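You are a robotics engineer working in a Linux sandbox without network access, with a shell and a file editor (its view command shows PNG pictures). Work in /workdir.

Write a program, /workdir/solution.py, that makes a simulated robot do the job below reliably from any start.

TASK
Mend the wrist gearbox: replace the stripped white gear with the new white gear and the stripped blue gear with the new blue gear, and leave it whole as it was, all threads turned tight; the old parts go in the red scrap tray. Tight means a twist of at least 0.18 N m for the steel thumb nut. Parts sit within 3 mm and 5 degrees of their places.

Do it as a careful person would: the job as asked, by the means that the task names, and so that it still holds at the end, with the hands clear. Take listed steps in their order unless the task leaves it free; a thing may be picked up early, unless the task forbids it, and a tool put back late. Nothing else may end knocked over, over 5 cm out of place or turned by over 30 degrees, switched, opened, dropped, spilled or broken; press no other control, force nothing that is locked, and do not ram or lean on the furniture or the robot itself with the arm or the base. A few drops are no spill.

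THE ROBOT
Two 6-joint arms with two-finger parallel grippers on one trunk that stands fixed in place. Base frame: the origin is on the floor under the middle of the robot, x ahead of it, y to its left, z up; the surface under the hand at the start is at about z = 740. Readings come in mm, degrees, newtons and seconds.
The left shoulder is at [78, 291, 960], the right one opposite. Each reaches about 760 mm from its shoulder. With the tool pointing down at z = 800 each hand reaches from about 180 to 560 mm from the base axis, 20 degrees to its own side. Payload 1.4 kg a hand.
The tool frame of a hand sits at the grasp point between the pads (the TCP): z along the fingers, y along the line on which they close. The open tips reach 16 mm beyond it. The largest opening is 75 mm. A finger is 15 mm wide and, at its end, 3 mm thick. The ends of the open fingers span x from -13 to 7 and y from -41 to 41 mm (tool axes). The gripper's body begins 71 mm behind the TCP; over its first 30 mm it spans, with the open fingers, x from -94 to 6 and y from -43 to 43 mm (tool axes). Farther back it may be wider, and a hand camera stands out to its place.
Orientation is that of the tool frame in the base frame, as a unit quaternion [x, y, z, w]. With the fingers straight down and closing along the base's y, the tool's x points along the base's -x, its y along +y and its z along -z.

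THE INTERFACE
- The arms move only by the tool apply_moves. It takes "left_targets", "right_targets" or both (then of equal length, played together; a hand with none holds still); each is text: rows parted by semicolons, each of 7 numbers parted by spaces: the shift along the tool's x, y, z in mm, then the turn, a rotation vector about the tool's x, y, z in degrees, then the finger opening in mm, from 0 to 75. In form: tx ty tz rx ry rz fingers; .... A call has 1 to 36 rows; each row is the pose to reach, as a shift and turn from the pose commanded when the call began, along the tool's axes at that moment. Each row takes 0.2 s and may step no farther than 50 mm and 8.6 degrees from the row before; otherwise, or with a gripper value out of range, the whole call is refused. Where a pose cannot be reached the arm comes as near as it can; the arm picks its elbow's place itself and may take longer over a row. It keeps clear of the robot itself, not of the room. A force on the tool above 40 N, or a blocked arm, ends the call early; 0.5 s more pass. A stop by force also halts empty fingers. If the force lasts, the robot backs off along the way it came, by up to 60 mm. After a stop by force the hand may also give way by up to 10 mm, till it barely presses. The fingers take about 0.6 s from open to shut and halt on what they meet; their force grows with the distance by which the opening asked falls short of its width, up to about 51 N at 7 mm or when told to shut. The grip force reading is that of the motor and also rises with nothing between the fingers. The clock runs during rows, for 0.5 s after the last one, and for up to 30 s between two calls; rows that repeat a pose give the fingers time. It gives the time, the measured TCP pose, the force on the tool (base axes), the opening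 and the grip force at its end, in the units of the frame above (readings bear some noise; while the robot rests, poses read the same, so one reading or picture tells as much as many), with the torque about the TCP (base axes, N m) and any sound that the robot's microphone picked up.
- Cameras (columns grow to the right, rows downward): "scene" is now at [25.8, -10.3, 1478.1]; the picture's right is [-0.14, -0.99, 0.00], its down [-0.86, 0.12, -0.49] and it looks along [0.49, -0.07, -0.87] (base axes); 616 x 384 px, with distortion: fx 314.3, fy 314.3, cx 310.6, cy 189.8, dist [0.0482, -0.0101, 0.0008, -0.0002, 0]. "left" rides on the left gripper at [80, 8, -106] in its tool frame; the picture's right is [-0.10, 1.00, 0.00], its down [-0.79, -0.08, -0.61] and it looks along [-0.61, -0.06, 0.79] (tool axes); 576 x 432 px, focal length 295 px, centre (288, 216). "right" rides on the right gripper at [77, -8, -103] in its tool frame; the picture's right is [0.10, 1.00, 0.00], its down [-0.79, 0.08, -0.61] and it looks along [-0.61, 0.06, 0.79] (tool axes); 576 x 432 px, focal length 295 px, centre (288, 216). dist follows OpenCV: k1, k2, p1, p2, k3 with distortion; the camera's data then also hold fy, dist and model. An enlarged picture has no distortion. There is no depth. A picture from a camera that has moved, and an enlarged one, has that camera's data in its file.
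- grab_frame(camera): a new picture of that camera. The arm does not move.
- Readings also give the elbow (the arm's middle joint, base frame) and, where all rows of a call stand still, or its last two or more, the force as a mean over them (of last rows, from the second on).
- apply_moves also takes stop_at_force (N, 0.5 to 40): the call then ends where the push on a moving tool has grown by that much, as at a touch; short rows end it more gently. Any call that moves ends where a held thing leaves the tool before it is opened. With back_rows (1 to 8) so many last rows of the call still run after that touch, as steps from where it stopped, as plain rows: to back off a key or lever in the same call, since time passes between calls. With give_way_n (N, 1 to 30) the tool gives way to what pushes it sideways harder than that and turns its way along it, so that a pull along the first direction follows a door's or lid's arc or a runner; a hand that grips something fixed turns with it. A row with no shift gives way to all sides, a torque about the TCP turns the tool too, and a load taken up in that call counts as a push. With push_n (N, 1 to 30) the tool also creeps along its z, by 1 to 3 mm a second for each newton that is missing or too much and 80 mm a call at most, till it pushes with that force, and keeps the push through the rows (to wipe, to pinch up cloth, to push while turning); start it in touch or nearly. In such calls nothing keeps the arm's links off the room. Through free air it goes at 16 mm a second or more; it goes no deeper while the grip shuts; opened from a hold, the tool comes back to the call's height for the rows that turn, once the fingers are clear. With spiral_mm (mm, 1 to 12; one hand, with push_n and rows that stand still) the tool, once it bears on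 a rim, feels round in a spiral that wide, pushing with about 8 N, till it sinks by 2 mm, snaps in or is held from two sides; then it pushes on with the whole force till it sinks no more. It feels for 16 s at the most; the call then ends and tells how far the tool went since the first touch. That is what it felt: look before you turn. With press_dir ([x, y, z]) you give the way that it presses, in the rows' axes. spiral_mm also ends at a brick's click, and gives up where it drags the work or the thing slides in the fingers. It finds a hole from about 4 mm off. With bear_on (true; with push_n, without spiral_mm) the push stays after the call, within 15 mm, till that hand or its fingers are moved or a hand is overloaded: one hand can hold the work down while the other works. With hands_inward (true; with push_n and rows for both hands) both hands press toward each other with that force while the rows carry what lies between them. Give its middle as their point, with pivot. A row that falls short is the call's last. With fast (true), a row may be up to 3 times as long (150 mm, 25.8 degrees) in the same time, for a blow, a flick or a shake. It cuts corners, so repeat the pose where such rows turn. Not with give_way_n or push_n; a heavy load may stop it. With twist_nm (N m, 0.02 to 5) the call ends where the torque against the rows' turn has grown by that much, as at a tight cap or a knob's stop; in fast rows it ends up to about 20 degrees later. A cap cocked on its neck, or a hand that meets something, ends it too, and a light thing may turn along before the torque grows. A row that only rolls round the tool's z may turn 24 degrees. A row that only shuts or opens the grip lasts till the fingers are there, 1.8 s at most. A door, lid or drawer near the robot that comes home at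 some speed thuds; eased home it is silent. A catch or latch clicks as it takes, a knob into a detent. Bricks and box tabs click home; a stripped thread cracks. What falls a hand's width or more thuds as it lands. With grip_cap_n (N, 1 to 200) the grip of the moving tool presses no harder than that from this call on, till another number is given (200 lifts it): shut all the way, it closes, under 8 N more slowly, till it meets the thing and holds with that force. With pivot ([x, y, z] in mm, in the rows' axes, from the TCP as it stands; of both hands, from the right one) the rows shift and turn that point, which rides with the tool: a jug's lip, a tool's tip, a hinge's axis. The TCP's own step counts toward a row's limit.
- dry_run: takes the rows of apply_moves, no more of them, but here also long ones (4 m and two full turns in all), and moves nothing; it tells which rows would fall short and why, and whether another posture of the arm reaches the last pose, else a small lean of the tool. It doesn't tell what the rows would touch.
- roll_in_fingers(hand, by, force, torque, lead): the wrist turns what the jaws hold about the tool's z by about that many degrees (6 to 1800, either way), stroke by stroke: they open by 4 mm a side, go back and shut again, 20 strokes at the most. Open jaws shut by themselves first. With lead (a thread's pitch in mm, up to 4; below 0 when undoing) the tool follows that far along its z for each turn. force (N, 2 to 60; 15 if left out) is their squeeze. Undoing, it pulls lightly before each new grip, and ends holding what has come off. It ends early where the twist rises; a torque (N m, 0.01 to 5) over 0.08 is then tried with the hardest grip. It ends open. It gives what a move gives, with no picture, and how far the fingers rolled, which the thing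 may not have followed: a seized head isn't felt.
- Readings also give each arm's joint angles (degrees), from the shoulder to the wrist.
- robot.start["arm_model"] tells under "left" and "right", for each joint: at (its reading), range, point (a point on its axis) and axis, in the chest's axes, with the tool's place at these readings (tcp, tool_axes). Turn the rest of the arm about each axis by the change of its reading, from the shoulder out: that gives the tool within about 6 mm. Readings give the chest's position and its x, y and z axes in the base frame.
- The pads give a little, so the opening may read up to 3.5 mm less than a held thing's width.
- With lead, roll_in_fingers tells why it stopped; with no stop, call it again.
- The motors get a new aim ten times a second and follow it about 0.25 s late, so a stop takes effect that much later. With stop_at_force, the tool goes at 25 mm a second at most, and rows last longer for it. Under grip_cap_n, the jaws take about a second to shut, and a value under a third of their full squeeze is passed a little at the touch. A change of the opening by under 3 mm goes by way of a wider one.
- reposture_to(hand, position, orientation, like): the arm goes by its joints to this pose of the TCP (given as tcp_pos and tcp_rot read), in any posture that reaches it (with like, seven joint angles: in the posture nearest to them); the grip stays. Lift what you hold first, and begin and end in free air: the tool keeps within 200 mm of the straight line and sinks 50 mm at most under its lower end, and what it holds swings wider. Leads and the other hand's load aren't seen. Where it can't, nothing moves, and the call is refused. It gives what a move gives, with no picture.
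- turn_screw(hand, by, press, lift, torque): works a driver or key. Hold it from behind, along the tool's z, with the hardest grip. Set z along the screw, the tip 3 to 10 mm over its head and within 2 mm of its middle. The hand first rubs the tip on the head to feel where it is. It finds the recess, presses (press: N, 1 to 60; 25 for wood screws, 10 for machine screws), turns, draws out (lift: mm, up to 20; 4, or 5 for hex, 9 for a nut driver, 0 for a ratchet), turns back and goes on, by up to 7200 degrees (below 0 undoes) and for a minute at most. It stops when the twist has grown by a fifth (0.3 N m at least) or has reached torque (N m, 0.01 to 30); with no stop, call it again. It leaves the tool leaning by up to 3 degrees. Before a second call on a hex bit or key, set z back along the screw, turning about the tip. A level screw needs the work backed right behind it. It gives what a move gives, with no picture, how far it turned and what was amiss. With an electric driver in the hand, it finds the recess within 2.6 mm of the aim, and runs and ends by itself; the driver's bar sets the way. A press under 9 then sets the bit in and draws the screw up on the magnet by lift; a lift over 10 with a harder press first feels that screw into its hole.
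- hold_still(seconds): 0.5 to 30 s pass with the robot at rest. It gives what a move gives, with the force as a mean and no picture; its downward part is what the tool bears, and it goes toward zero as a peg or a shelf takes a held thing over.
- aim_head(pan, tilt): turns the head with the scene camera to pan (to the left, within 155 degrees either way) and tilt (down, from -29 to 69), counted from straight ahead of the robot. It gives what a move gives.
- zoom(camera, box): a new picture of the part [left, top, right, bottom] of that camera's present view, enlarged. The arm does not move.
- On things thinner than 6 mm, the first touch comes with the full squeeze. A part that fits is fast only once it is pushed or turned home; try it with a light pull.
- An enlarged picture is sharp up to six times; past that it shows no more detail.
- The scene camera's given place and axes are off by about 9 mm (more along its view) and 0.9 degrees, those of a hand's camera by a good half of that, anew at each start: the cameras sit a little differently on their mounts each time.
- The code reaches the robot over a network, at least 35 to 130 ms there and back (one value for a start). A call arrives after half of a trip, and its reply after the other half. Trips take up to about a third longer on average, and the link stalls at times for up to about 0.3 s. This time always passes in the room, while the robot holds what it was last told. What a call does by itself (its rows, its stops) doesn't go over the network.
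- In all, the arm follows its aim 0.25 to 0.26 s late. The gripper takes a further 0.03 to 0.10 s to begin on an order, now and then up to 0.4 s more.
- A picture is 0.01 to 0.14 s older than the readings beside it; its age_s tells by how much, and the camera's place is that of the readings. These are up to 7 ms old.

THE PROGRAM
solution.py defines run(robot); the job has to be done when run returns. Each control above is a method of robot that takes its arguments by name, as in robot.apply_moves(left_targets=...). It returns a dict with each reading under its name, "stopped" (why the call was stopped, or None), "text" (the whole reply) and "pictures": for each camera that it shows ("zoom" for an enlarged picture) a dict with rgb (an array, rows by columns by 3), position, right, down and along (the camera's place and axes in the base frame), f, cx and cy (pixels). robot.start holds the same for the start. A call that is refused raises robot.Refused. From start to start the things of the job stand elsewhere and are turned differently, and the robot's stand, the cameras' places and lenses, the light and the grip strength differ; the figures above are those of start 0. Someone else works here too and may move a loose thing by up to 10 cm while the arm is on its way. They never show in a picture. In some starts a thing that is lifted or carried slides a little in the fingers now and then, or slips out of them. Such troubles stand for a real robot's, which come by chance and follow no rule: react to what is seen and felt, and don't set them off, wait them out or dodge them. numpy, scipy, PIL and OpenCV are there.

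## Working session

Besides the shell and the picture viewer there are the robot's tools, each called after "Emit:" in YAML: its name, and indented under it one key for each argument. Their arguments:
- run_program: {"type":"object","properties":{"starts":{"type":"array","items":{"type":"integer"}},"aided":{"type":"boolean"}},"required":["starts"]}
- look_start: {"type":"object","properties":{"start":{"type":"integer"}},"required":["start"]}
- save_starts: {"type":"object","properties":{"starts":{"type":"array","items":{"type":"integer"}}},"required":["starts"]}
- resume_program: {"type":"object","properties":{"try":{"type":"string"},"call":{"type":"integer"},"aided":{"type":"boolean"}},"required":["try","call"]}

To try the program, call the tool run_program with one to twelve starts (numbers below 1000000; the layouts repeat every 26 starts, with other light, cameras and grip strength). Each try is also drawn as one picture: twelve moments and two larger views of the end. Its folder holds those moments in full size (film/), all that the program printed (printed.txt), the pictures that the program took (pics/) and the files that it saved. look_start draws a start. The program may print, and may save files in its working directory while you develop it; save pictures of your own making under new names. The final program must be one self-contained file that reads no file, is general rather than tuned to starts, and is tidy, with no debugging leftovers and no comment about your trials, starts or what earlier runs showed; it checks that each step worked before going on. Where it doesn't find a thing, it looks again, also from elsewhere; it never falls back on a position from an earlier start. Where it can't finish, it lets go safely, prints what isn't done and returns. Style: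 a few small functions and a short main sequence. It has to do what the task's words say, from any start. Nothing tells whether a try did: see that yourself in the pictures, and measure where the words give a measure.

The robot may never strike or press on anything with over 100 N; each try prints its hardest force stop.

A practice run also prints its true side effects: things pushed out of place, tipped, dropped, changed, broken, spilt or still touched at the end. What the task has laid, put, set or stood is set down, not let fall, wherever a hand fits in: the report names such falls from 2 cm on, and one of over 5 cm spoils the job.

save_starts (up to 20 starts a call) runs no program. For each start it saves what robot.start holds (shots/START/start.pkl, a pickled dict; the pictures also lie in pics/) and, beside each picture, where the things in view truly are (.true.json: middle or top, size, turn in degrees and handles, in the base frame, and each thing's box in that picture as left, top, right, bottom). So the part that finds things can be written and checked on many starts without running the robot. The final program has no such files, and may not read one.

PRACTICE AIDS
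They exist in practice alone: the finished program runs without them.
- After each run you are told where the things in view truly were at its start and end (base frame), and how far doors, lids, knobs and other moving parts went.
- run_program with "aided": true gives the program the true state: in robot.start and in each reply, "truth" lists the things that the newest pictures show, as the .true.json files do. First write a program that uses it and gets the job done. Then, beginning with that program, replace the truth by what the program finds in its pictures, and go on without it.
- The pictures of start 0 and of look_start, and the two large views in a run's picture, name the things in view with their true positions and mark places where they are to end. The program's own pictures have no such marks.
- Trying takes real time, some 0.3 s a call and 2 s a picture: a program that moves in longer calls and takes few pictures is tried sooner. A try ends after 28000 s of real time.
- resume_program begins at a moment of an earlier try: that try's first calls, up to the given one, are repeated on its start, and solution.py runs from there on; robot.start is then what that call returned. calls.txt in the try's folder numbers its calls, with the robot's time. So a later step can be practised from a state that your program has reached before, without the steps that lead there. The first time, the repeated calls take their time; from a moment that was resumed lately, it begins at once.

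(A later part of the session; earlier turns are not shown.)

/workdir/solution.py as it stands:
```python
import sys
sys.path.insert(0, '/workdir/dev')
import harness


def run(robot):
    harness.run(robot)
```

```bash
cd /workdir && diff dev/mend_v6.py dev/mend.py; awk 'length>120' dev/mend.py; python3 -m pyflakes dev/mend.py 2>&1 | head
```

```text
205c205
<     widest place, by which it is taken when it has fallen over.
---
>     widest place, by which it is taken when it has fallen over. Tipped by flank, it stays on its side.
208c208
<     def __init__(self, name, seat, entry, neck, rim, **shape):
---
>     def __init__(self, name, seat, entry, neck, rim, flank, **shape):
210c210
<         self.seat, self.entry, self.neck, self.rim = pose((0, *seat)), entry, neck, rim
---
>         self.seat, self.entry, self.neck, self.rim, self.flank = pose((0, *seat)), entry, neck, rim, flank
239c239,240
<     return Part(name, seat, 88.5, (grip_z, 2 * hub_radius - 1), (4, 46.5), top=ring(23, 8), tint=tint,
---
>     flank = 175 - heading((24 - hub_radius, high - 8))
>     return Part(name, seat, 88.5, (grip_z, 2 * hub_radius - 1), (4, 46.5), flank, top=ring(23, 8), tint=tint,
245c246
<     return Part(name, (y, 88), 100, (4, 25), (10, 25), top=ring(13, 15), rods=[Rod(13, 5, 15), Rod(7.3, 0, 5)],
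---
>     return Part(name, (y, 88), 100, (4, 25), (10, 25), 100, top=ring(13, 15), rods=[Rod(13, 5, 15), Rod(7.3, 0, 5)],
252c253
<     return Part('bearing bar', (0, 80), 100, (0.5, 30), (4, 30), top=top,
---
>     return Part('bearing bar', (0, 80), 100, (0.5, 30), (4, 30), 0, top=top,
555a557,561
> def berth(tool):
>     """How far the gripper's body keeps from things. Leaning backward, it hangs low where no camera sees."""
>     return 4 if tilt_of(tool) > 0 else 25
> 
> 
558c564,565
<     return min(apply(tool, BODY)[:, 2].min() - 4, apply(tool, np.vstack(fingers(opening, FINGER)))[:, 2].min())
---
>     ends = apply(tool, np.vstack(fingers(opening, FINGER)))
>     return min(apply(tool, BODY)[:, 2].min() - berth(tool), ends[:, 2].min())
908c915,917
<         if tipped(T) > 20:      # what was there before the part fell is not the part
---
>         if any(norm(gap(other.pose, T)[:3]) < 15 for other in self.known(but=part)):
>             return -np.inf, 0, T
>         if tipped(T) > 20 or self.survey.read(self.room, T[:3, 3]) < 0:     # what was there before is not the part
950a960,970
>     def on_its_pin(self, part):
>         """Whether the head sees a part in its place in the gearbox; a nut may be anywhere along its thread."""
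>         for height in (THREAD, THREAD / 2, 0) if part in self.nuts else (0,):
>             seat = self.box.pose @ part.seat @ pose(height * UP)
>             seen, score = self.see(self.head, part, seat, part.doubt(2, 1.5))
>             ray = unit(gap(seat, self.head.pose())[:3])
>             if score > 0.42 and lean(seen) < 4 and norm(np.cross(gap(seen, seat)[:3], ray)) < 2.5:
>                 part.pose, part.where = seat, 'gearbox'
>                 return True
>         return False
> 
953,957c973,974
<         survey, seat = self.overlook(), self.goal(part, 'gearbox')
<         seen, score = self.see(self.head, part, seat, part.doubt(2, 1.5))
<         ray = unit(gap(seat, self.head.pose())[:3])
<         if score > 0.42 and lean(seen) < 4 and norm(np.cross(gap(seen, seat)[:3], ray)) < 2.5:
<             part.pose, part.where = seat, 'gearbox'
---
>         survey = self.overlook()
>         if self.on_its_pin(part):
993c1010
<         room[:len(BODY)] = np.minimum(room[:len(BODY)] - 5, points[:len(BODY), 2] - TABLE)
---
>         room[:len(BODY)] = np.minimum(room[:len(BODY)] - berth(tool) - 1, points[:len(BODY), 2] - TABLE)
1184a1202,1210
> def ease_onto_flank(hand):
>     """Let a part swing down onto its side in a light grip, lest it tumble on when it is let go."""
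>     try:
>         hand.rise(-5, step=1, grip_cap_n=3)
>         hand.grip(hand.part.opening)
>     finally:
>         hand.glide(hand.command, grip_cap_n=200)
> 
> 
1191a1218,1219
>     if tipped(place) > 110:
>         ease_onto_flank(hand)
1201,1202c1229,1233
<     """The tool's poses over a place for the held part there: upright or, failing that, as little tipped as can be."""
<     for tip in range(0, 140, 5):
---
>     """The tool's poses over a place for the held part there, after the angles by which that is tipped.
> 
>     It is upright, or tipped so little that it drops onto its foot, or else on its flank, halfway to upright.
>     """
>     for tip in (*range(0, 65, 5), hand.part.flank):
1210,1212c1241,1244
<     """Set the held part down on a free piece of table."""
<     holds = list(islice(resting_holds(hand), 5 if hand.part.where == 'loose' else 2))
<     for rank, place in enumerate(bench.free_places(hand.part)):
---
>     """Set the held part down on a free piece of table. A place where that fails is not tried again."""
>     part = hand.part
>     holds = list(islice(resting_holds(hand), 5 if part.where == 'loose' else 2))
>     for rank, place in enumerate(bench.free_places(part)):
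1214,1215c1246,1247
<             allowance = 20 + rank / 2 + 20 * (hand.part.where == 'loose') - 5 * (tip - holds[0][0])
<             cost, tool = bench.stance(hand, hand.part, place, hold) if allowance > 0 else (np.inf, None)
---
>             allowance = 20 + rank / 2 + 20 * (part.where == 'loose') - 5 * min(15, tip - holds[0][0])
>             cost, tool = bench.stance(hand, part, place, hold) if allowance > 0 else (np.inf, None)
1217,1218c1249,1254
<                 return set_down(bench, hand, tool @ inv(hand.grasp))
<     raise Stuck(f'there is no room to put the {hand.part.name} down')
---
>                 try:
>                     return set_down(bench, hand, tool @ inv(hand.grasp))
>                 except Mishap:
>                     bench.room = np.minimum(bench.room, norm(Survey.GRID - place[:2, 3], axis=2) + 10)
>                     raise
>     raise Stuck(f'there is no room to put the {part.name} down')
1318,1319c1354,1356
<     """Move a part to the 'table', the 'tray' or the 'gearbox', trying again after mishaps."""
<     for _ in range(14):
---
>     """Move a part to the 'table', the 'tray' or the 'gearbox'. It is held anew if one hold fails twice."""
>     failures = 0
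>     for _ in range(16):
1325,1326c1362,1365
<             hand = next((hand for hand in bench.hands if hand.part is part), None) or pick(bench, part, where)
<             put(bench, hand, where)
---
>             hand = next((hand for hand in bench.hands if hand.part is part), None)
>             if hand is None:
>                 hand, failures = pick(bench, part, where), 0
>             put(bench, hand, where if failures < 2 else 'table')
1328a1368
>             failures += 1
1336c1376,1377
<     STEP = 12
---
>     STEP = 12       # degrees between the poses of a stroke
>     OPEN = 50       # the fingers' opening between strokes
1361c1402
<         self.hand.travel(nudge(self.tool(np.median(self.yaws), self.tilt), 30 * UP), opening=self.nut.opening)
---
>         self.hand.travel(nudge(self.tool(np.median(self.yaws), self.tilt), 30 * UP), opening=self.OPEN)
1372c1413
<         self.hand.grip(self.nut.opening)
---
>         self.hand.grip(self.OPEN)
1390c1431
<             if self.hand.play(ahead + back, [0] * len(ahead) + [self.nut.opening] * len(back), fast=True):
---
>             if self.hand.play(ahead + back, [0] * len(ahead) + [self.OPEN] * len(back), fast=True):
1391a1433,1434
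>             if norm(gap(self.hand.read_pose(), commands[0])[:2]) > 11:      # a finger has caught on the nut
>                 self.approach(way)
1394c1437
<         self.hand.grip(self.nut.opening)
---
>         self.hand.grip(self.OPEN)
1432c1475
<         self.hand.grip(self.nut.opening)
---
>         self.hand.grip(self.OPEN)
python3.13: No module named pyflakes
```

```bash
cd /workdir && rm dev/mend_v6_copy.py && cp dev/mend.py dev/mend_v7.py && cp dev/mend.py solution.py && echo '{}' > dev/cfg.json && python3 -c "import solution"
```

```text
(no output)
```

Emit:
run_program:
  starts: [1000,1018,1036,1063,1101,1133,1170,1207,1240,1281,1320,1354]
  aided: false

```text
start 1000: the program ran to its end; ended at 946 s after 521 calls; force stops 0; side effects: none; picture: runs/045_start1000/film.png
truly, at the start (base frame, mm): white gear middle [477.0, 317.0, 759.0], turned 132.0 degrees; blue gear middle [629.0, 299.0, 755.0], turned -179.0 degrees; brass gear middle [490.0, -82.0, 809.0], turned -90.0 degrees; bearing bar middle [490.0, -50.0, 824.0], turned -90.0 degrees; steel thumb nut middle [490.0, 38.0, 835.0], turned -90.0 degrees; steel thumb nut middle [490.0, -138.0, 835.0], turned -90.0 degrees; stripped white gear middle [490.0, -19.0, 800.0], turned -90.0 degrees; stripped blue gear middle [490.0, -50.0, 804.0], turned -90.0 degrees; red scrap tray top [490.0, -340.0, 744.0], turned -90.0 degrees; red scrap tray middle [490.0, -340.0, 754.0], turned -90.0 degrees
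truly, at the end (base frame, mm): white gear middle [490.0, -19.0, 800.0], turned 104.0 degrees; blue gear middle [490.0, -50.0, 804.0], turned 170.0 degrees; brass gear middle [490.0, -82.0, 809.0], turned -122.0 degrees; bearing bar middle [490.0, -50.0, 824.0], turned -90.0 degrees; steel thumb nut middle [490.0, 38.0, 835.0], turned 57.0 degrees; steel thumb nut middle [490.0, -138.0, 835.0], turned 34.0 degrees; stripped white gear middle [489.0, -370.0, 763.0], turned -104.0 degrees; stripped blue gear middle [493.0, -311.0, 759.0], turned -109.0 degrees; red scrap tray top [490.0, -340.0, 744.0], turned -90.0 degrees; red scrap tray middle [490.0, -340.0, 754.0], turned -90.0 degrees
The left thumb nut is down on the bar and tight: 0.52 N m read.
the right thumb nut slipped out of the fingers
the right arm was stopped: stopped in row 1 (right hand): the held thing left the tool; the commanded pose is now the measured one
The right thumb nut is down on the bar and tight: 0.46 N m read.
The gearbox is mended.

start 1018: the program ran to its end; ended at 907 s after 492 calls; force stops 0; side effects: none; picture: runs/045_start1018/film.png
truly, at the start (base frame, mm): white gear middle [345.0, 274.0, 759.0], turned -6.0 degrees; blue gear middle [386.0, -2.0, 755.0], turned 58.0 degrees; brass gear middle [490.0, -82.0, 809.0], turned -90.0 degrees; bearing bar middle [490.0, -50.0, 824.0], turned -90.0 degrees; steel thumb nut middle [490.0, 38.0, 835.0], turned -90.0 degrees; steel thumb nut middle [490.0, -138.0, 835.0], turned -90.0 degrees; stripped white gear middle [490.0, -19.0, 800.0], turned -90.0 degrees; stripped blue gear middle [490.0, -50.0, 804.0], turned -90.0 degrees; red scrap tray top [490.0, -340.0, 744.0], turned -90.0 degrees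; red scrap tray middle [490.0, -340.0, 754.0], turned -90.0 degrees
truly, at the end (base frame, mm): white gear middle [490.0, -19.0, 800.0], turned -68.0 degrees; blue gear middle [490.0, -50.0, 804.0], turned 45.0 degrees; brass gear middle [490.0, -82.0, 809.0], turned -106.0 degrees; bearing bar middle [490.0, -50.0, 824.0], turned -90.0 degrees; steel thumb nut middle [490.0, 38.0, 835.0], turned 56.0 degrees; steel thumb nut middle [490.0, -138.0, 835.0], turned 59.0 degrees; stripped white gear middle [489.0, -371.0, 763.0], turned -116.0 degrees; stripped blue gear middle [492.0, -311.0, 759.0], turned -117.0 degrees; red scrap tray top [490.0, -340.0, 744.0], turned -90.0 degrees; red scrap tray middle [490.0, -340.0, 754.0], turned -90.0 degrees
The left thumb nut is down on the bar and tight: 0.45 N m read.
The right thumb nut is down on the bar and tight: 0.48 N m read.
The gearbox is mended.

start 1036: the program ran to its end; ended at 890 s after 481 calls; force stops 0; side effects: none; picture: runs/045_start1036/film.png
truly, at the start (base frame, mm): white gear middle [583.0, 217.0, 759.0], turned 102.0 degrees; blue gear middle [575.0, 387.0, 755.0], turned -38.0 degrees; brass gear middle [490.0, 18.0, 809.0], turned -90.0 degrees; bearing bar middle [490.0, 50.0, 824.0], turned -90.0 degrees; steel thumb nut middle [490.0, 138.0, 835.0], turned -90.0 degrees; steel thumb nut middle [490.0, -38.0, 835.0], turned -90.0 degrees; stripped white gear middle [490.0, 81.0, 800.0], turned -90.0 degrees; stripped blue gear middle [490.0, 50.0, 804.0], turned -90.0 degrees; red scrap tray top [490.0, -240.0, 744.0], turned -90.0 degrees; red scrap tray middle [490.0, -240.0, 754.0], turned -90.0 degrees
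truly, at the end (base frame, mm): white gear middle [490.0, 81.0, 800.0], turned 100.0 degrees; blue gear middle [490.0, 50.0, 804.0], turned -43.0 degrees; brass gear middle [490.0, 18.0, 809.0], turned -87.0 degrees; bearing bar middle [490.0, 49.0, 824.0], turned -90.0 degrees; steel thumb nut middle [490.0, 138.0, 835.0], turned 44.0 degrees; steel thumb nut middle [490.0, -38.0, 835.0], turned 25.0 degrees; stripped white gear middle [492.0, -270.0, 763.0], turned -111.0 degrees; stripped blue gear middle [495.0, -209.0, 759.0], turned -89.0 degrees; red scrap tray top [490.0, -240.0, 744.0], turned -90.0 degrees; red scrap tray middle [490.0, -240.0, 754.0], turned -90.0 degrees
The left thumb nut is down on the bar and tight: 0.48 N m read.
The right thumb nut is down on the bar and tight: 0.45 N m read.
The gearbox is mended.

start 1063: the program ran to its end; ended at 935 s after 499 calls; force stops 0; side effects: none; picture: runs/045_start1063/film.png
truly, at the start (base frame, mm): white gear middle [561.0, 195.0, 759.0], turned 28.0 degrees; blue gear middle [406.0, 109.0, 755.0], turned -82.0 degrees; brass gear middle [490.0, -82.0, 809.0], turned -90.0 degrees; bearing bar middle [490.0, -50.0, 824.0], turned -90.0 degrees; steel thumb nut middle [490.0, 38.0, 835.0], turned -90.0 degrees; steel thumb nut middle [490.0, -138.0, 835.0], turned -90.0 degrees; stripped white gear middle [490.0, -19.0, 800.0], turned -90.0 degrees; stripped blue gear middle [490.0, -50.0, 804.0], turned -90.0 degrees; red scrap tray top [490.0, -340.0, 744.0], turned -90.0 degrees; red scrap tray middle [490.0, -340.0, 754.0], turned -90.0 degrees; leaflet middle [719.0, -185.0, 873.0], turned -108.0 degrees
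truly, at the end (base frame, mm): white gear middle [490.0, -19.0, 800.0], turned 16.0 degrees; blue gear middle [490.0, -50.0, 804.0], turned -84.0 degrees; brass gear middle [490.0, -82.0, 809.0], turned -90.0 degrees; bearing bar middle [490.0, -51.0, 824.0], turned -90.0 degrees; steel thumb nut middle [490.0, 38.0, 835.0], turned 49.0 degrees; steel thumb nut middle [490.0, -138.0, 835.0], turned 61.0 degrees; stripped white gear middle [494.0, -369.0, 763.0], turned -104.0 degrees; stripped blue gear middle [489.0, -310.0, 759.0], turned -109.0 degrees; red scrap tray top [490.0, -340.0, 744.0], turned -90.0 degrees; red scrap tray middle [490.0, -340.0, 754.0], turned -90.0 degrees
The left thumb nut is down on the bar and tight: 0.48 N m read.
The right thumb nut is down on the bar and tight: 0.48 N m read.
The gearbox is mended.

start 1101: the program ran to its end; ended at 884 s after 485 calls; force stops 0; side effects: none; picture: runs/045_start1101/film.png
truly, at the start (base frame, mm): white gear middle [573.0, 217.0, 759.0], turned 49.0 degrees; blue gear middle [593.0, 315.0, 755.0], turned -47.0 degrees; brass gear middle [490.0, 18.0, 809.0], turned -90.0 degrees; bearing bar middle [490.0, 50.0, 824.0], turned -90.0 degrees; steel thumb nut middle [490.0, 138.0, 835.0], turned -90.0 degrees; steel thumb nut middle [490.0, -38.0, 835.0], turned -90.0 degrees; stripped white gear middle [490.0, 82.0, 800.0], turned -90.0 degrees; stripped blue gear middle [490.0, 50.0, 804.0], turned -90.0 degrees; red scrap tray top [490.0, -240.0, 744.0], turned -90.0 degrees; red scrap tray middle [490.0, -240.0, 754.0], turned -90.0 degrees
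truly, at the end (base frame, mm): white gear middle [490.0, 82.0, 800.0], turned 52.0 degrees; blue gear middle [490.0, 50.0, 804.0], turned -48.0 degrees; brass gear middle [490.0, 19.0, 809.0], turned -73.0 degrees; bearing bar middle [489.0, 49.0, 824.0], turned -90.0 degrees; steel thumb nut middle [490.0, 138.0, 835.0], turned 41.0 degrees; steel thumb nut middle [490.0, -38.0, 835.0], turned 74.0 degrees; stripped white gear middle [490.0, -271.0, 763.0], turned -100.0 degrees; stripped blue gear middle [489.0, -209.0, 759.0], turned -104.0 degrees; red scrap tray top [490.0, -240.0, 744.0], turned -90.0 degrees; red scrap tray middle [490.0, -240.0, 754.0], turned -90.0 degrees
The left thumb nut is down on the bar and tight: 0.52 N m read.
The right thumb nut is down on the bar and tight: 0.46 N m read.
The gearbox is mended.

start 1133: the program ran to its end; ended at 939 s after 529 calls; force stops 0; side effects: none; picture: runs/045_start1133/film.png
truly, at the start (base frame, mm): white gear middle [409.0, 283.0, 759.0], turned 119.0 degrees; blue gear middle [516.0, 424.0, 755.0], turned -116.0 degrees; brass gear middle [490.0, 18.0, 809.0], turned -90.0 degrees; bearing bar middle [490.0, 50.0, 824.0], turned -90.0 degrees; steel thumb nut middle [490.0, 138.0, 835.0], turned -90.0 degrees; steel thumb nut middle [490.0, -38.0, 835.0], turned -90.0 degrees; stripped white gear middle [490.0, 81.0, 800.0], turned -90.0 degrees; stripped blue gear middle [490.0, 50.0, 804.0], turned -90.0 degrees; red scrap tray top [490.0, -240.0, 744.0], turned -90.0 degrees; red scrap tray middle [490.0, -240.0, 754.0], turned -90.0 degrees
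truly, at the end (base frame, mm): white gear middle [490.0, 81.0, 800.0], turned 112.0 degrees; blue gear middle [490.0, 50.0, 805.0], turned -132.0 degrees; brass gear middle [490.0, 18.0, 809.0], turned -87.0 degrees; bearing bar middle [490.0, 49.0, 824.0], turned -90.0 degrees; steel thumb nut middle [490.0, 138.0, 835.0], turned 44.0 degrees; steel thumb nut middle [490.0, -38.0, 835.0], turned 60.0 degrees; stripped white gear middle [491.0, -270.0, 763.0], turned -112.0 degrees; stripped blue gear middle [490.0, -210.0, 759.0], turned -89.0 degrees; red scrap tray top [490.0, -240.0, 744.0], turned -90.0 degrees; red scrap tray middle [490.0, -240.0, 754.0], turned -90.0 degrees
the new blue gear is not where it was
The left thumb nut is down on the bar and tight: 0.46 N m read.
The right thumb nut is down on the bar and tight: 0.51 N m read.
The gearbox is mended.

start 1170: the program ran to its end; ended at 957 s after 518 calls; force stops 0; side effects: none; picture: runs/045_start1170/film.png
truly, at the start (base frame, mm): white gear middle [495.0, 230.0, 759.0], turned -79.0 degrees; blue gear middle [401.0, 212.0, 755.0], turned -150.0 degrees; brass gear middle [490.0, 18.0, 809.0], turned -90.0 degrees; bearing bar middle [490.0, 50.0, 824.0], turned -90.0 degrees; steel thumb nut middle [490.0, 138.0, 835.0], turned -90.0 degrees; steel thumb nut middle [490.0, -38.0, 835.0], turned -90.0 degrees; stripped white gear middle [490.0, 81.0, 800.0], turned -90.0 degrees; stripped blue gear middle [490.0, 50.0, 804.0], turned -90.0 degrees; red scrap tray top [490.0, -240.0, 744.0], turned -90.0 degrees; red scrap tray middle [490.0, -240.0, 754.0], turned -90.0 degrees; leaflet middle [683.0, 128.0, 873.0], turned -99.0 degrees
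truly, at the end (base frame, mm): white gear middle [490.0, 81.0, 800.0], turned -76.0 degrees; blue gear middle [490.0, 50.0, 804.0], turned -130.0 degrees; brass gear middle [490.0, 18.0, 809.0], turned -88.0 degrees; bearing bar middle [490.0, 50.0, 824.0], turned -90.0 degrees; steel thumb nut middle [490.0, 138.0, 835.0], turned 40.0 degrees; steel thumb nut middle [490.0, -38.0, 835.0], turned 49.0 degrees; stripped white gear middle [493.0, -270.0, 763.0], turned -112.0 degrees; stripped blue gear middle [490.0, -211.0, 759.0], turned -89.0 degrees; red scrap tray top [490.0, -240.0, 744.0], turned -90.0 degrees; red scrap tray middle [490.0, -240.0, 754.0], turned -90.0 degrees
the bearing bar is not where it was
The left thumb nut is down on the bar and tight: 0.51 N m read.
The right thumb nut is down on the bar and tight: 0.50 N m read.
The gearbox is mended.

start 1207: the program ran to its end; ended at 963 s after 536 calls; force stops 0; side effects: none; picture: runs/045_start1207/film.png
truly, at the start (base frame, mm): white gear middle [381.0, 21.0, 759.0], turned -105.0 degrees; blue gear middle [416.0, 376.0, 755.0], turned -72.0 degrees; brass gear middle [490.0, 18.0, 809.0], turned -90.0 degrees; bearing bar middle [490.0, 50.0, 824.0], turned -90.0 degrees; steel thumb nut middle [490.0, 138.0, 835.0], turned -90.0 degrees; steel thumb nut middle [490.0, -38.0, 835.0], turned -90.0 degrees; stripped white gear middle [490.0, 81.0, 800.0], turned -90.0 degrees; stripped blue gear middle [490.0, 50.0, 804.0], turned -90.0 degrees; red scrap tray top [490.0, -240.0, 744.0], turned -90.0 degrees; red scrap tray middle [490.0, -240.0, 754.0], turned -90.0 degrees
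truly, at the end (base frame, mm): white gear middle [490.0, 81.0, 800.0], turned -52.0 degrees; blue gear middle [490.0, 50.0, 804.0], turned -83.0 degrees; brass gear middle [490.0, 18.0, 809.0], turned -34.0 degrees; bearing bar middle [490.0, 50.0, 824.0], turned -90.0 degrees; steel thumb nut middle [490.0, 138.0, 835.0], turned 60.0 degrees; steel thumb nut middle [490.0, -38.0, 835.0], turned 122.0 degrees; stripped white gear middle [491.0, -271.0, 763.0], turned -100.0 degrees; stripped blue gear middle [493.0, -206.0, 759.0], turned -91.0 degrees; red scrap tray top [490.0, -240.0, 744.0], turned -90.0 degrees; red scrap tray middle [490.0, -240.0, 754.0], turned -90.0 degrees
the fingers missed the stripped blue gear
the brass gear is not where it was
The left thumb nut is down on the bar and tight: 0.49 N m read.
The right thumb nut is down on the bar and tight: 0.50 N m read.
The gearbox is mended.

start 1240: the program ran to its end; ended at 676 s after 381 calls; force stops 0; side effects: none; picture: runs/045_start1240/film.png
truly, at the start (base frame, mm): white gear middle [452.0, 104.0, 759.0], turned 108.0 degrees; blue gear middle [575.0, 241.0, 755.0], turned -177.0 degrees; brass gear middle [490.0, -182.0, 809.0], turned -90.0 degrees; bearing bar middle [490.0, -150.0, 824.0], turned -90.0 degrees; steel thumb nut middle [490.0, -62.0, 835.0], turned -90.0 degrees; steel thumb nut middle [490.0, -238.0, 835.0], turned -90.0 degrees; stripped white gear middle [490.0, -118.0, 800.0], turned -90.0 degrees; stripped blue gear middle [490.0, -150.0, 804.0], turned -90.0 degrees; red scrap tray top [490.0, -440.0, 744.0], turned -90.0 degrees; red scrap tray middle [490.0, -440.0, 754.0], turned -90.0 degrees
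truly, at the end (base frame, mm): white gear middle [490.0, -118.0, 800.0], turned 90.0 degrees; blue gear middle [490.0, -150.0, 804.0], turned 174.0 degrees; brass gear middle [490.0, -182.0, 809.0], turned -101.0 degrees; bearing bar middle [489.0, -93.0, 830.0], turned -92.0 degrees; steel thumb nut middle [385.0, -74.0, 747.0], turned 67.0 degrees; steel thumb nut middle [326.0, -75.0, 747.0], turned 140.0 degrees; stripped white gear middle [491.0, -473.0, 763.0], turned -118.0 degrees; stripped blue gear middle [491.0, -409.0, 759.0], turned -124.0 degrees; red scrap tray top [490.0, -440.0, 744.0], turned -90.0 degrees; red scrap tray middle [490.0, -440.0, 754.0], turned -90.0 degrees
the bearing bar has not gone home
Stopped: no hand can take the bearing bar. Not done: fit the bearing bar; screw the left thumb nut on; screw the right thumb nut on.

start 1281: the program ran to its end; ended at 886 s after 491 calls; force stops 0; side effects: none; picture: runs/045_start1281/film.png
truly, at the start (base frame, mm): white gear middle [461.0, 103.0, 759.0], turned 62.0 degrees; blue gear middle [462.0, 319.0, 755.0], turned 37.0 degrees; brass gear middle [490.0, -132.0, 809.0], turned -90.0 degrees; bearing bar middle [490.0, -100.0, 824.0], turned -90.0 degrees; steel thumb nut middle [490.0, -12.0, 835.0], turned -90.0 degrees; steel thumb nut middle [490.0, -188.0, 835.0], turned -90.0 degrees; stripped white gear middle [490.0, -69.0, 800.0], turned -90.0 degrees; stripped blue gear middle [490.0, -100.0, 804.0], turned -90.0 degrees; red scrap tray top [490.0, -390.0, 744.0], turned -90.0 degrees; red scrap tray middle [490.0, -390.0, 754.0], turned -90.0 degrees
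truly, at the end (base frame, mm): white gear middle [490.0, -69.0, 800.0], turned 40.0 degrees; blue gear middle [490.0, -100.0, 804.0], turned -8.0 degrees; brass gear middle [490.0, -132.0, 809.0], turned -87.0 degrees; bearing bar middle [490.0, -100.0, 824.0], turned -90.0 degrees; steel thumb nut middle [490.0, -12.0, 835.0], turned 34.0 degrees; steel thumb nut middle [490.0, -188.0, 835.0], turned 55.0 degrees; stripped white gear middle [489.0, -421.0, 763.0], turned -120.0 degrees; stripped blue gear middle [489.0, -360.0, 759.0], turned -108.0 degrees; red scrap tray top [490.0, -390.0, 744.0], turned -90.0 degrees; red scrap tray middle [490.0, -390.0, 754.0], turned -90.0 degrees
The left thumb nut is down on the bar and tight: 0.51 N m read.
The right thumb nut is down on the bar and tight: 0.45 N m read.
The gearbox is mended.

start 1320: the program ran to its end; ended at 861 s after 473 calls; force stops 0; side effects: none; picture: runs/045_start1320/film.png
truly, at the start (base frame, mm): white gear middle [428.0, 125.0, 759.0], turned 53.0 degrees; blue gear middle [348.0, -31.0, 755.0], turned -97.0 degrees; brass gear middle [490.0, -182.0, 809.0], turned -90.0 degrees; bearing bar middle [490.0, -150.0, 824.0], turned -90.0 degrees; steel thumb nut middle [490.0, -62.0, 835.0], turned -90.0 degrees; steel thumb nut middle [490.0, -238.0, 835.0], turned -90.0 degrees; stripped white gear middle [490.0, -119.0, 800.0], turned -90.0 degrees; stripped blue gear middle [490.0, -150.0, 804.0], turned -90.0 degrees; red scrap tray top [490.0, -440.0, 744.0], turned -90.0 degrees; red scrap tray middle [490.0, -440.0, 754.0], turned -90.0 degrees; leaflet middle [718.0, -149.0, 873.0], turned -97.0 degrees
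truly, at the end (base frame, mm): white gear middle [490.0, -119.0, 800.0], turned 31.0 degrees; blue gear middle [490.0, -150.0, 804.0], turned -151.0 degrees; brass gear middle [490.0, -182.0, 809.0], turned -91.0 degrees; bearing bar middle [490.0, -150.0, 824.0], turned -90.0 degrees; steel thumb nut middle [490.0, -62.0, 835.0], turned 6.0 degrees; steel thumb nut middle [490.0, -238.0, 835.0], turned 38.0 degrees; stripped white gear middle [490.0, -470.0, 763.0], turned -119.0 degrees; stripped blue gear middle [491.0, -410.0, 759.0], turned -108.0 degrees; red scrap tray top [490.0, -440.0, 744.0], turned -90.0 degrees; red scrap tray middle [490.0, -440.0, 754.0], turned -90.0 degrees
The left thumb nut is down on the bar and tight: 0.46 N m read.
The right thumb nut is down on the bar and tight: 0.53 N m read.
The gearbox is mended.

start 1354: the program ran to its end; ended at 920 s after 485 calls; force stops 0; side effects: none; picture: runs/045_start1354/film.png
truly, at the start (base frame, mm): white gear middle [370.0, -44.0, 759.0], turned -78.0 degrees; blue gear middle [467.0, 181.0, 755.0], turned 163.0 degrees; brass gear middle [490.0, -82.0, 809.0], turned -90.0 degrees; bearing bar middle [490.0, -50.0, 824.0], turned -90.0 degrees; steel thumb nut middle [490.0, 38.0, 835.0], turned -90.0 degrees; steel thumb nut middle [490.0, -138.0, 835.0], turned -90.0 degrees; stripped white gear middle [490.0, -19.0, 800.0], turned -90.0 degrees; stripped blue gear middle [490.0, -50.0, 804.0], turned -90.0 degrees; red scrap tray top [490.0, -340.0, 744.0], turned -90.0 degrees; red scrap tray middle [490.0, -340.0, 754.0], turned -90.0 degrees
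truly, at the end (base frame, mm): white gear middle [490.0, -19.0, 800.0], turned -126.0 degrees; blue gear middle [490.0, -50.0, 804.0], turned 154.0 degrees; brass gear middle [490.0, -81.0, 809.0], turned -104.0 degrees; bearing bar middle [490.0, -50.0, 824.0], turned -90.0 degrees; steel thumb nut middle [490.0, 38.0, 835.0], turned 38.0 degrees; steel thumb nut middle [490.0, -138.0, 835.0], turned 55.0 degrees; stripped white gear middle [490.0, -370.0, 763.0], turned -104.0 degrees; stripped blue gear middle [490.0, -309.0, 759.0], turned -108.0 degrees; red scrap tray top [490.0, -340.0, 744.0], turned -90.0 degrees; red scrap tray middle [490.0, -340.0, 754.0], turned -90.0 degrees
The left thumb nut is down on the bar and tight: 0.47 N m read.
The right thumb nut is down on the bar and tight: 0.47 N m read.
The gearbox is mended.
```

```bash
cd /workdir/runs/045_start1240 && ls pics/*.png | sed 's/pics.//' | sort -n | tail -32 | tr '\n' ' '; tail -60 calls.txt | cut -d' ' -f1,2,4 | tr '\n' ';'
```

```text
249_zoom.png 254_zoom.png 260_zoom.png 266_zoom.png 276_zoom.png 277_right.png 278_zoom.png 297_zoom.png 304_zoom.png 314_zoom.png 315_left.png 316_zoom.png 343_zoom.png 350_zoom.png 361_zoom.png 362_right.png 363_zoom.png 376_zoom.png 383_zoom.png 392_zoom.png 393_right.png 394_zoom.png 413_zoom.png 418_scene.png 419_zoom.png 420_zoom.png 421_zoom.png 422_zoom.png 423_zoom.png 424_zoom.png 425_zoom.png 426_zoom.png 322 595.5 apply_moves;323 596.7 apply_moves;324 597.7 apply_moves;325 600.5 apply_moves;326 601.3 apply_moves;327 602.1 apply_moves;328 603.2 apply_moves;329 604.8 apply_moves;330 605.9 apply_moves;331 607.3 apply_moves;332 608.4 hold_still;333 608.5 zoom;334 610.8 apply_moves;335 611.6 reposture_to;336 614.3 apply_moves;337 615.9 apply_moves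;338 617.1 hold_still;339 617.2 zoom;340 619.0 apply_moves;341 621.2 apply_moves;342 622.8 apply_moves;343 623.6 apply_moves;344 625.3 apply_moves;345 627.3 apply_moves;346 628.4 apply_moves;347 629.5 hold_still;348 629.6 zoom;349 630.4 grab_frame;350 630.6 zoom;351 632.6 apply_moves;352 633.6 apply_moves;353 634.6 apply_moves;354 635.7 apply_moves;355 637.9 apply_moves;356 639.2 apply_moves;357 640.9 apply_moves;358 642.6 apply_moves;359 644.0 apply_moves;360 645.4 apply_moves;361 646.9 apply_moves;362 648.5 apply_moves;363 649.9 apply_moves;364 651.4 apply_moves;365 652.8 apply_moves;366 654.2 apply_moves;367 655.4 hold_still;368 655.5 zoom;369 657.0 apply_moves;370 657.9 reposture_to;371 661.5 apply_moves;372 662.6 aim_head;373 662.8 grab_frame;374 662.9 zoom;375 663.0 zoom;376 663.2 zoom;377 664.5 zoom;378 665.5 zoom;379 670.1 zoom;380 670.5 zoom;381 675.6 zoom;
```

View /workdir/runs/045_start1240/film.png

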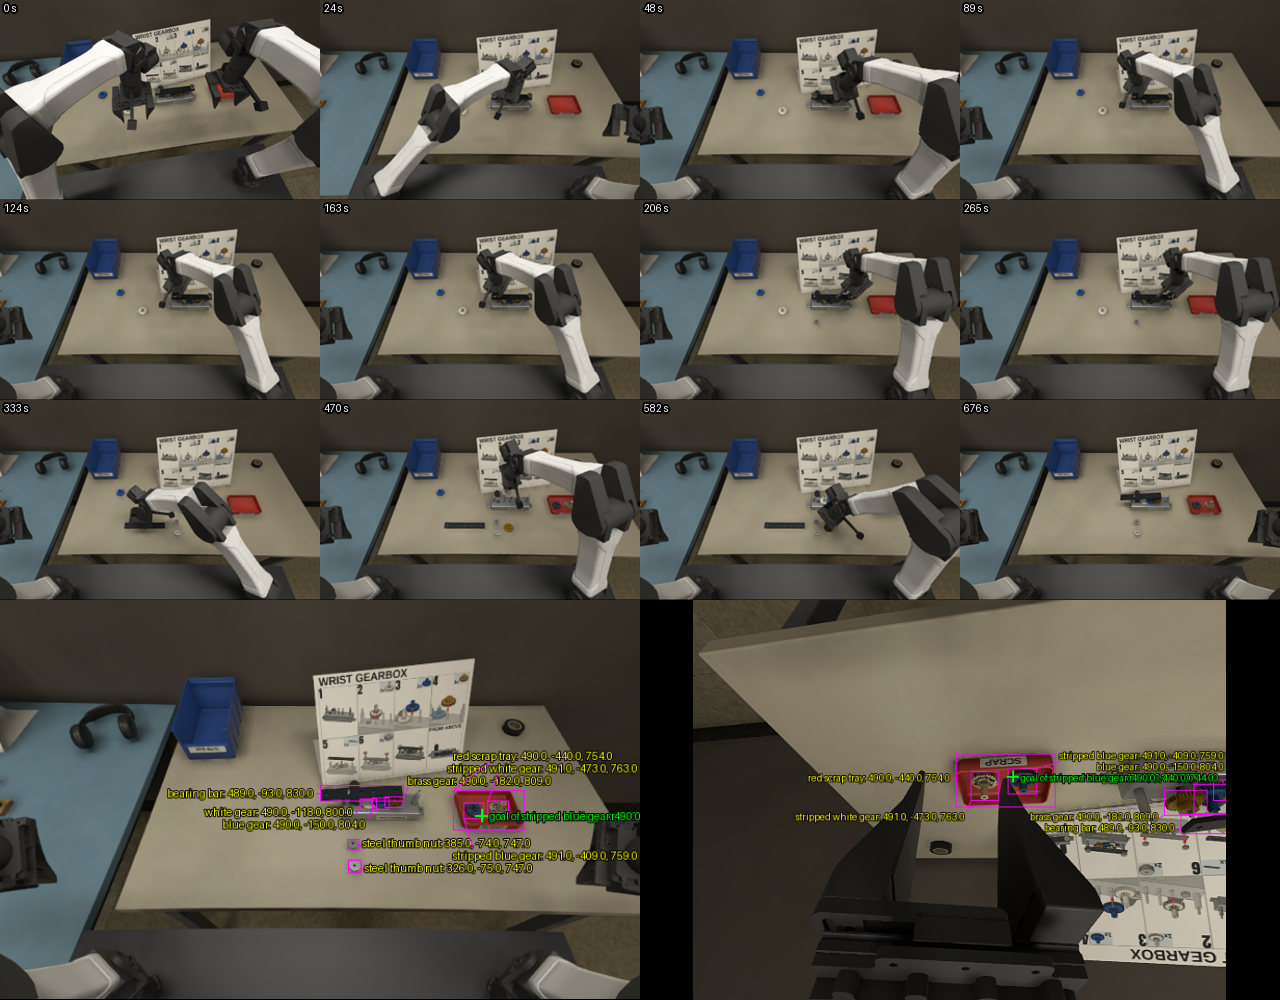

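```bash
cd /workdir; cmp solution.py dev/mend.py && echo same; wc -l dev/mend.py; ls runs/045_start1240; ls runs/045_start1240/pics | sed -n '1,400p' | tail -70 | tr '\n' ' '; cat runs/045_start1240/printed.txt | tail -20
```

```text
same
1586 dev/mend.py
calls.txt
film
film.png
pics
printed.txt
solution.py
233_zoom.json 233_zoom.png 240_right.json 240_right.png 241_zoom.json 241_zoom.png 249_zoom.json 249_zoom.png 254_zoom.json 254_zoom.png 260_zoom.json 260_zoom.png 266_zoom.json 266_zoom.png 276_zoom.json 276_zoom.png 277_right.json 277_right.png 278_zoom.json 278_zoom.png 297_zoom.json 297_zoom.png 304_zoom.json 304_zoom.png 314_zoom.json 314_zoom.png 315_left.json 315_left.png 316_zoom.json 316_zoom.png 343_zoom.json 343_zoom.png 350_zoom.json 350_zoom.png 361_zoom.json 361_zoom.png 362_right.json 362_right.png 363_zoom.json 363_zoom.png 376_zoom.json 376_zoom.png 383_zoom.json 383_zoom.png 392_zoom.json 392_zoom.png 393_right.json 393_right.png 394_zoom.json 394_zoom.png 413_zoom.json 413_zoom.png 418_scene.json 418_scene.png 419_zoom.json 419_zoom.png 420_zoom.json 420_zoom.png 421_zoom.json 421_zoom.png 422_zoom.json 422_zoom.png 423_zoom.json 423_zoom.png 424_zoom.json 424_zoom.png 425_zoom.json 425_zoom.png 426_zoom.json 426_zoom.png the bearing bar has not gone home
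Stopped: no hand can take the bearing bar. Not done: fit the bearing bar; screw the left thumb nut on; screw the right thumb nut on.
```

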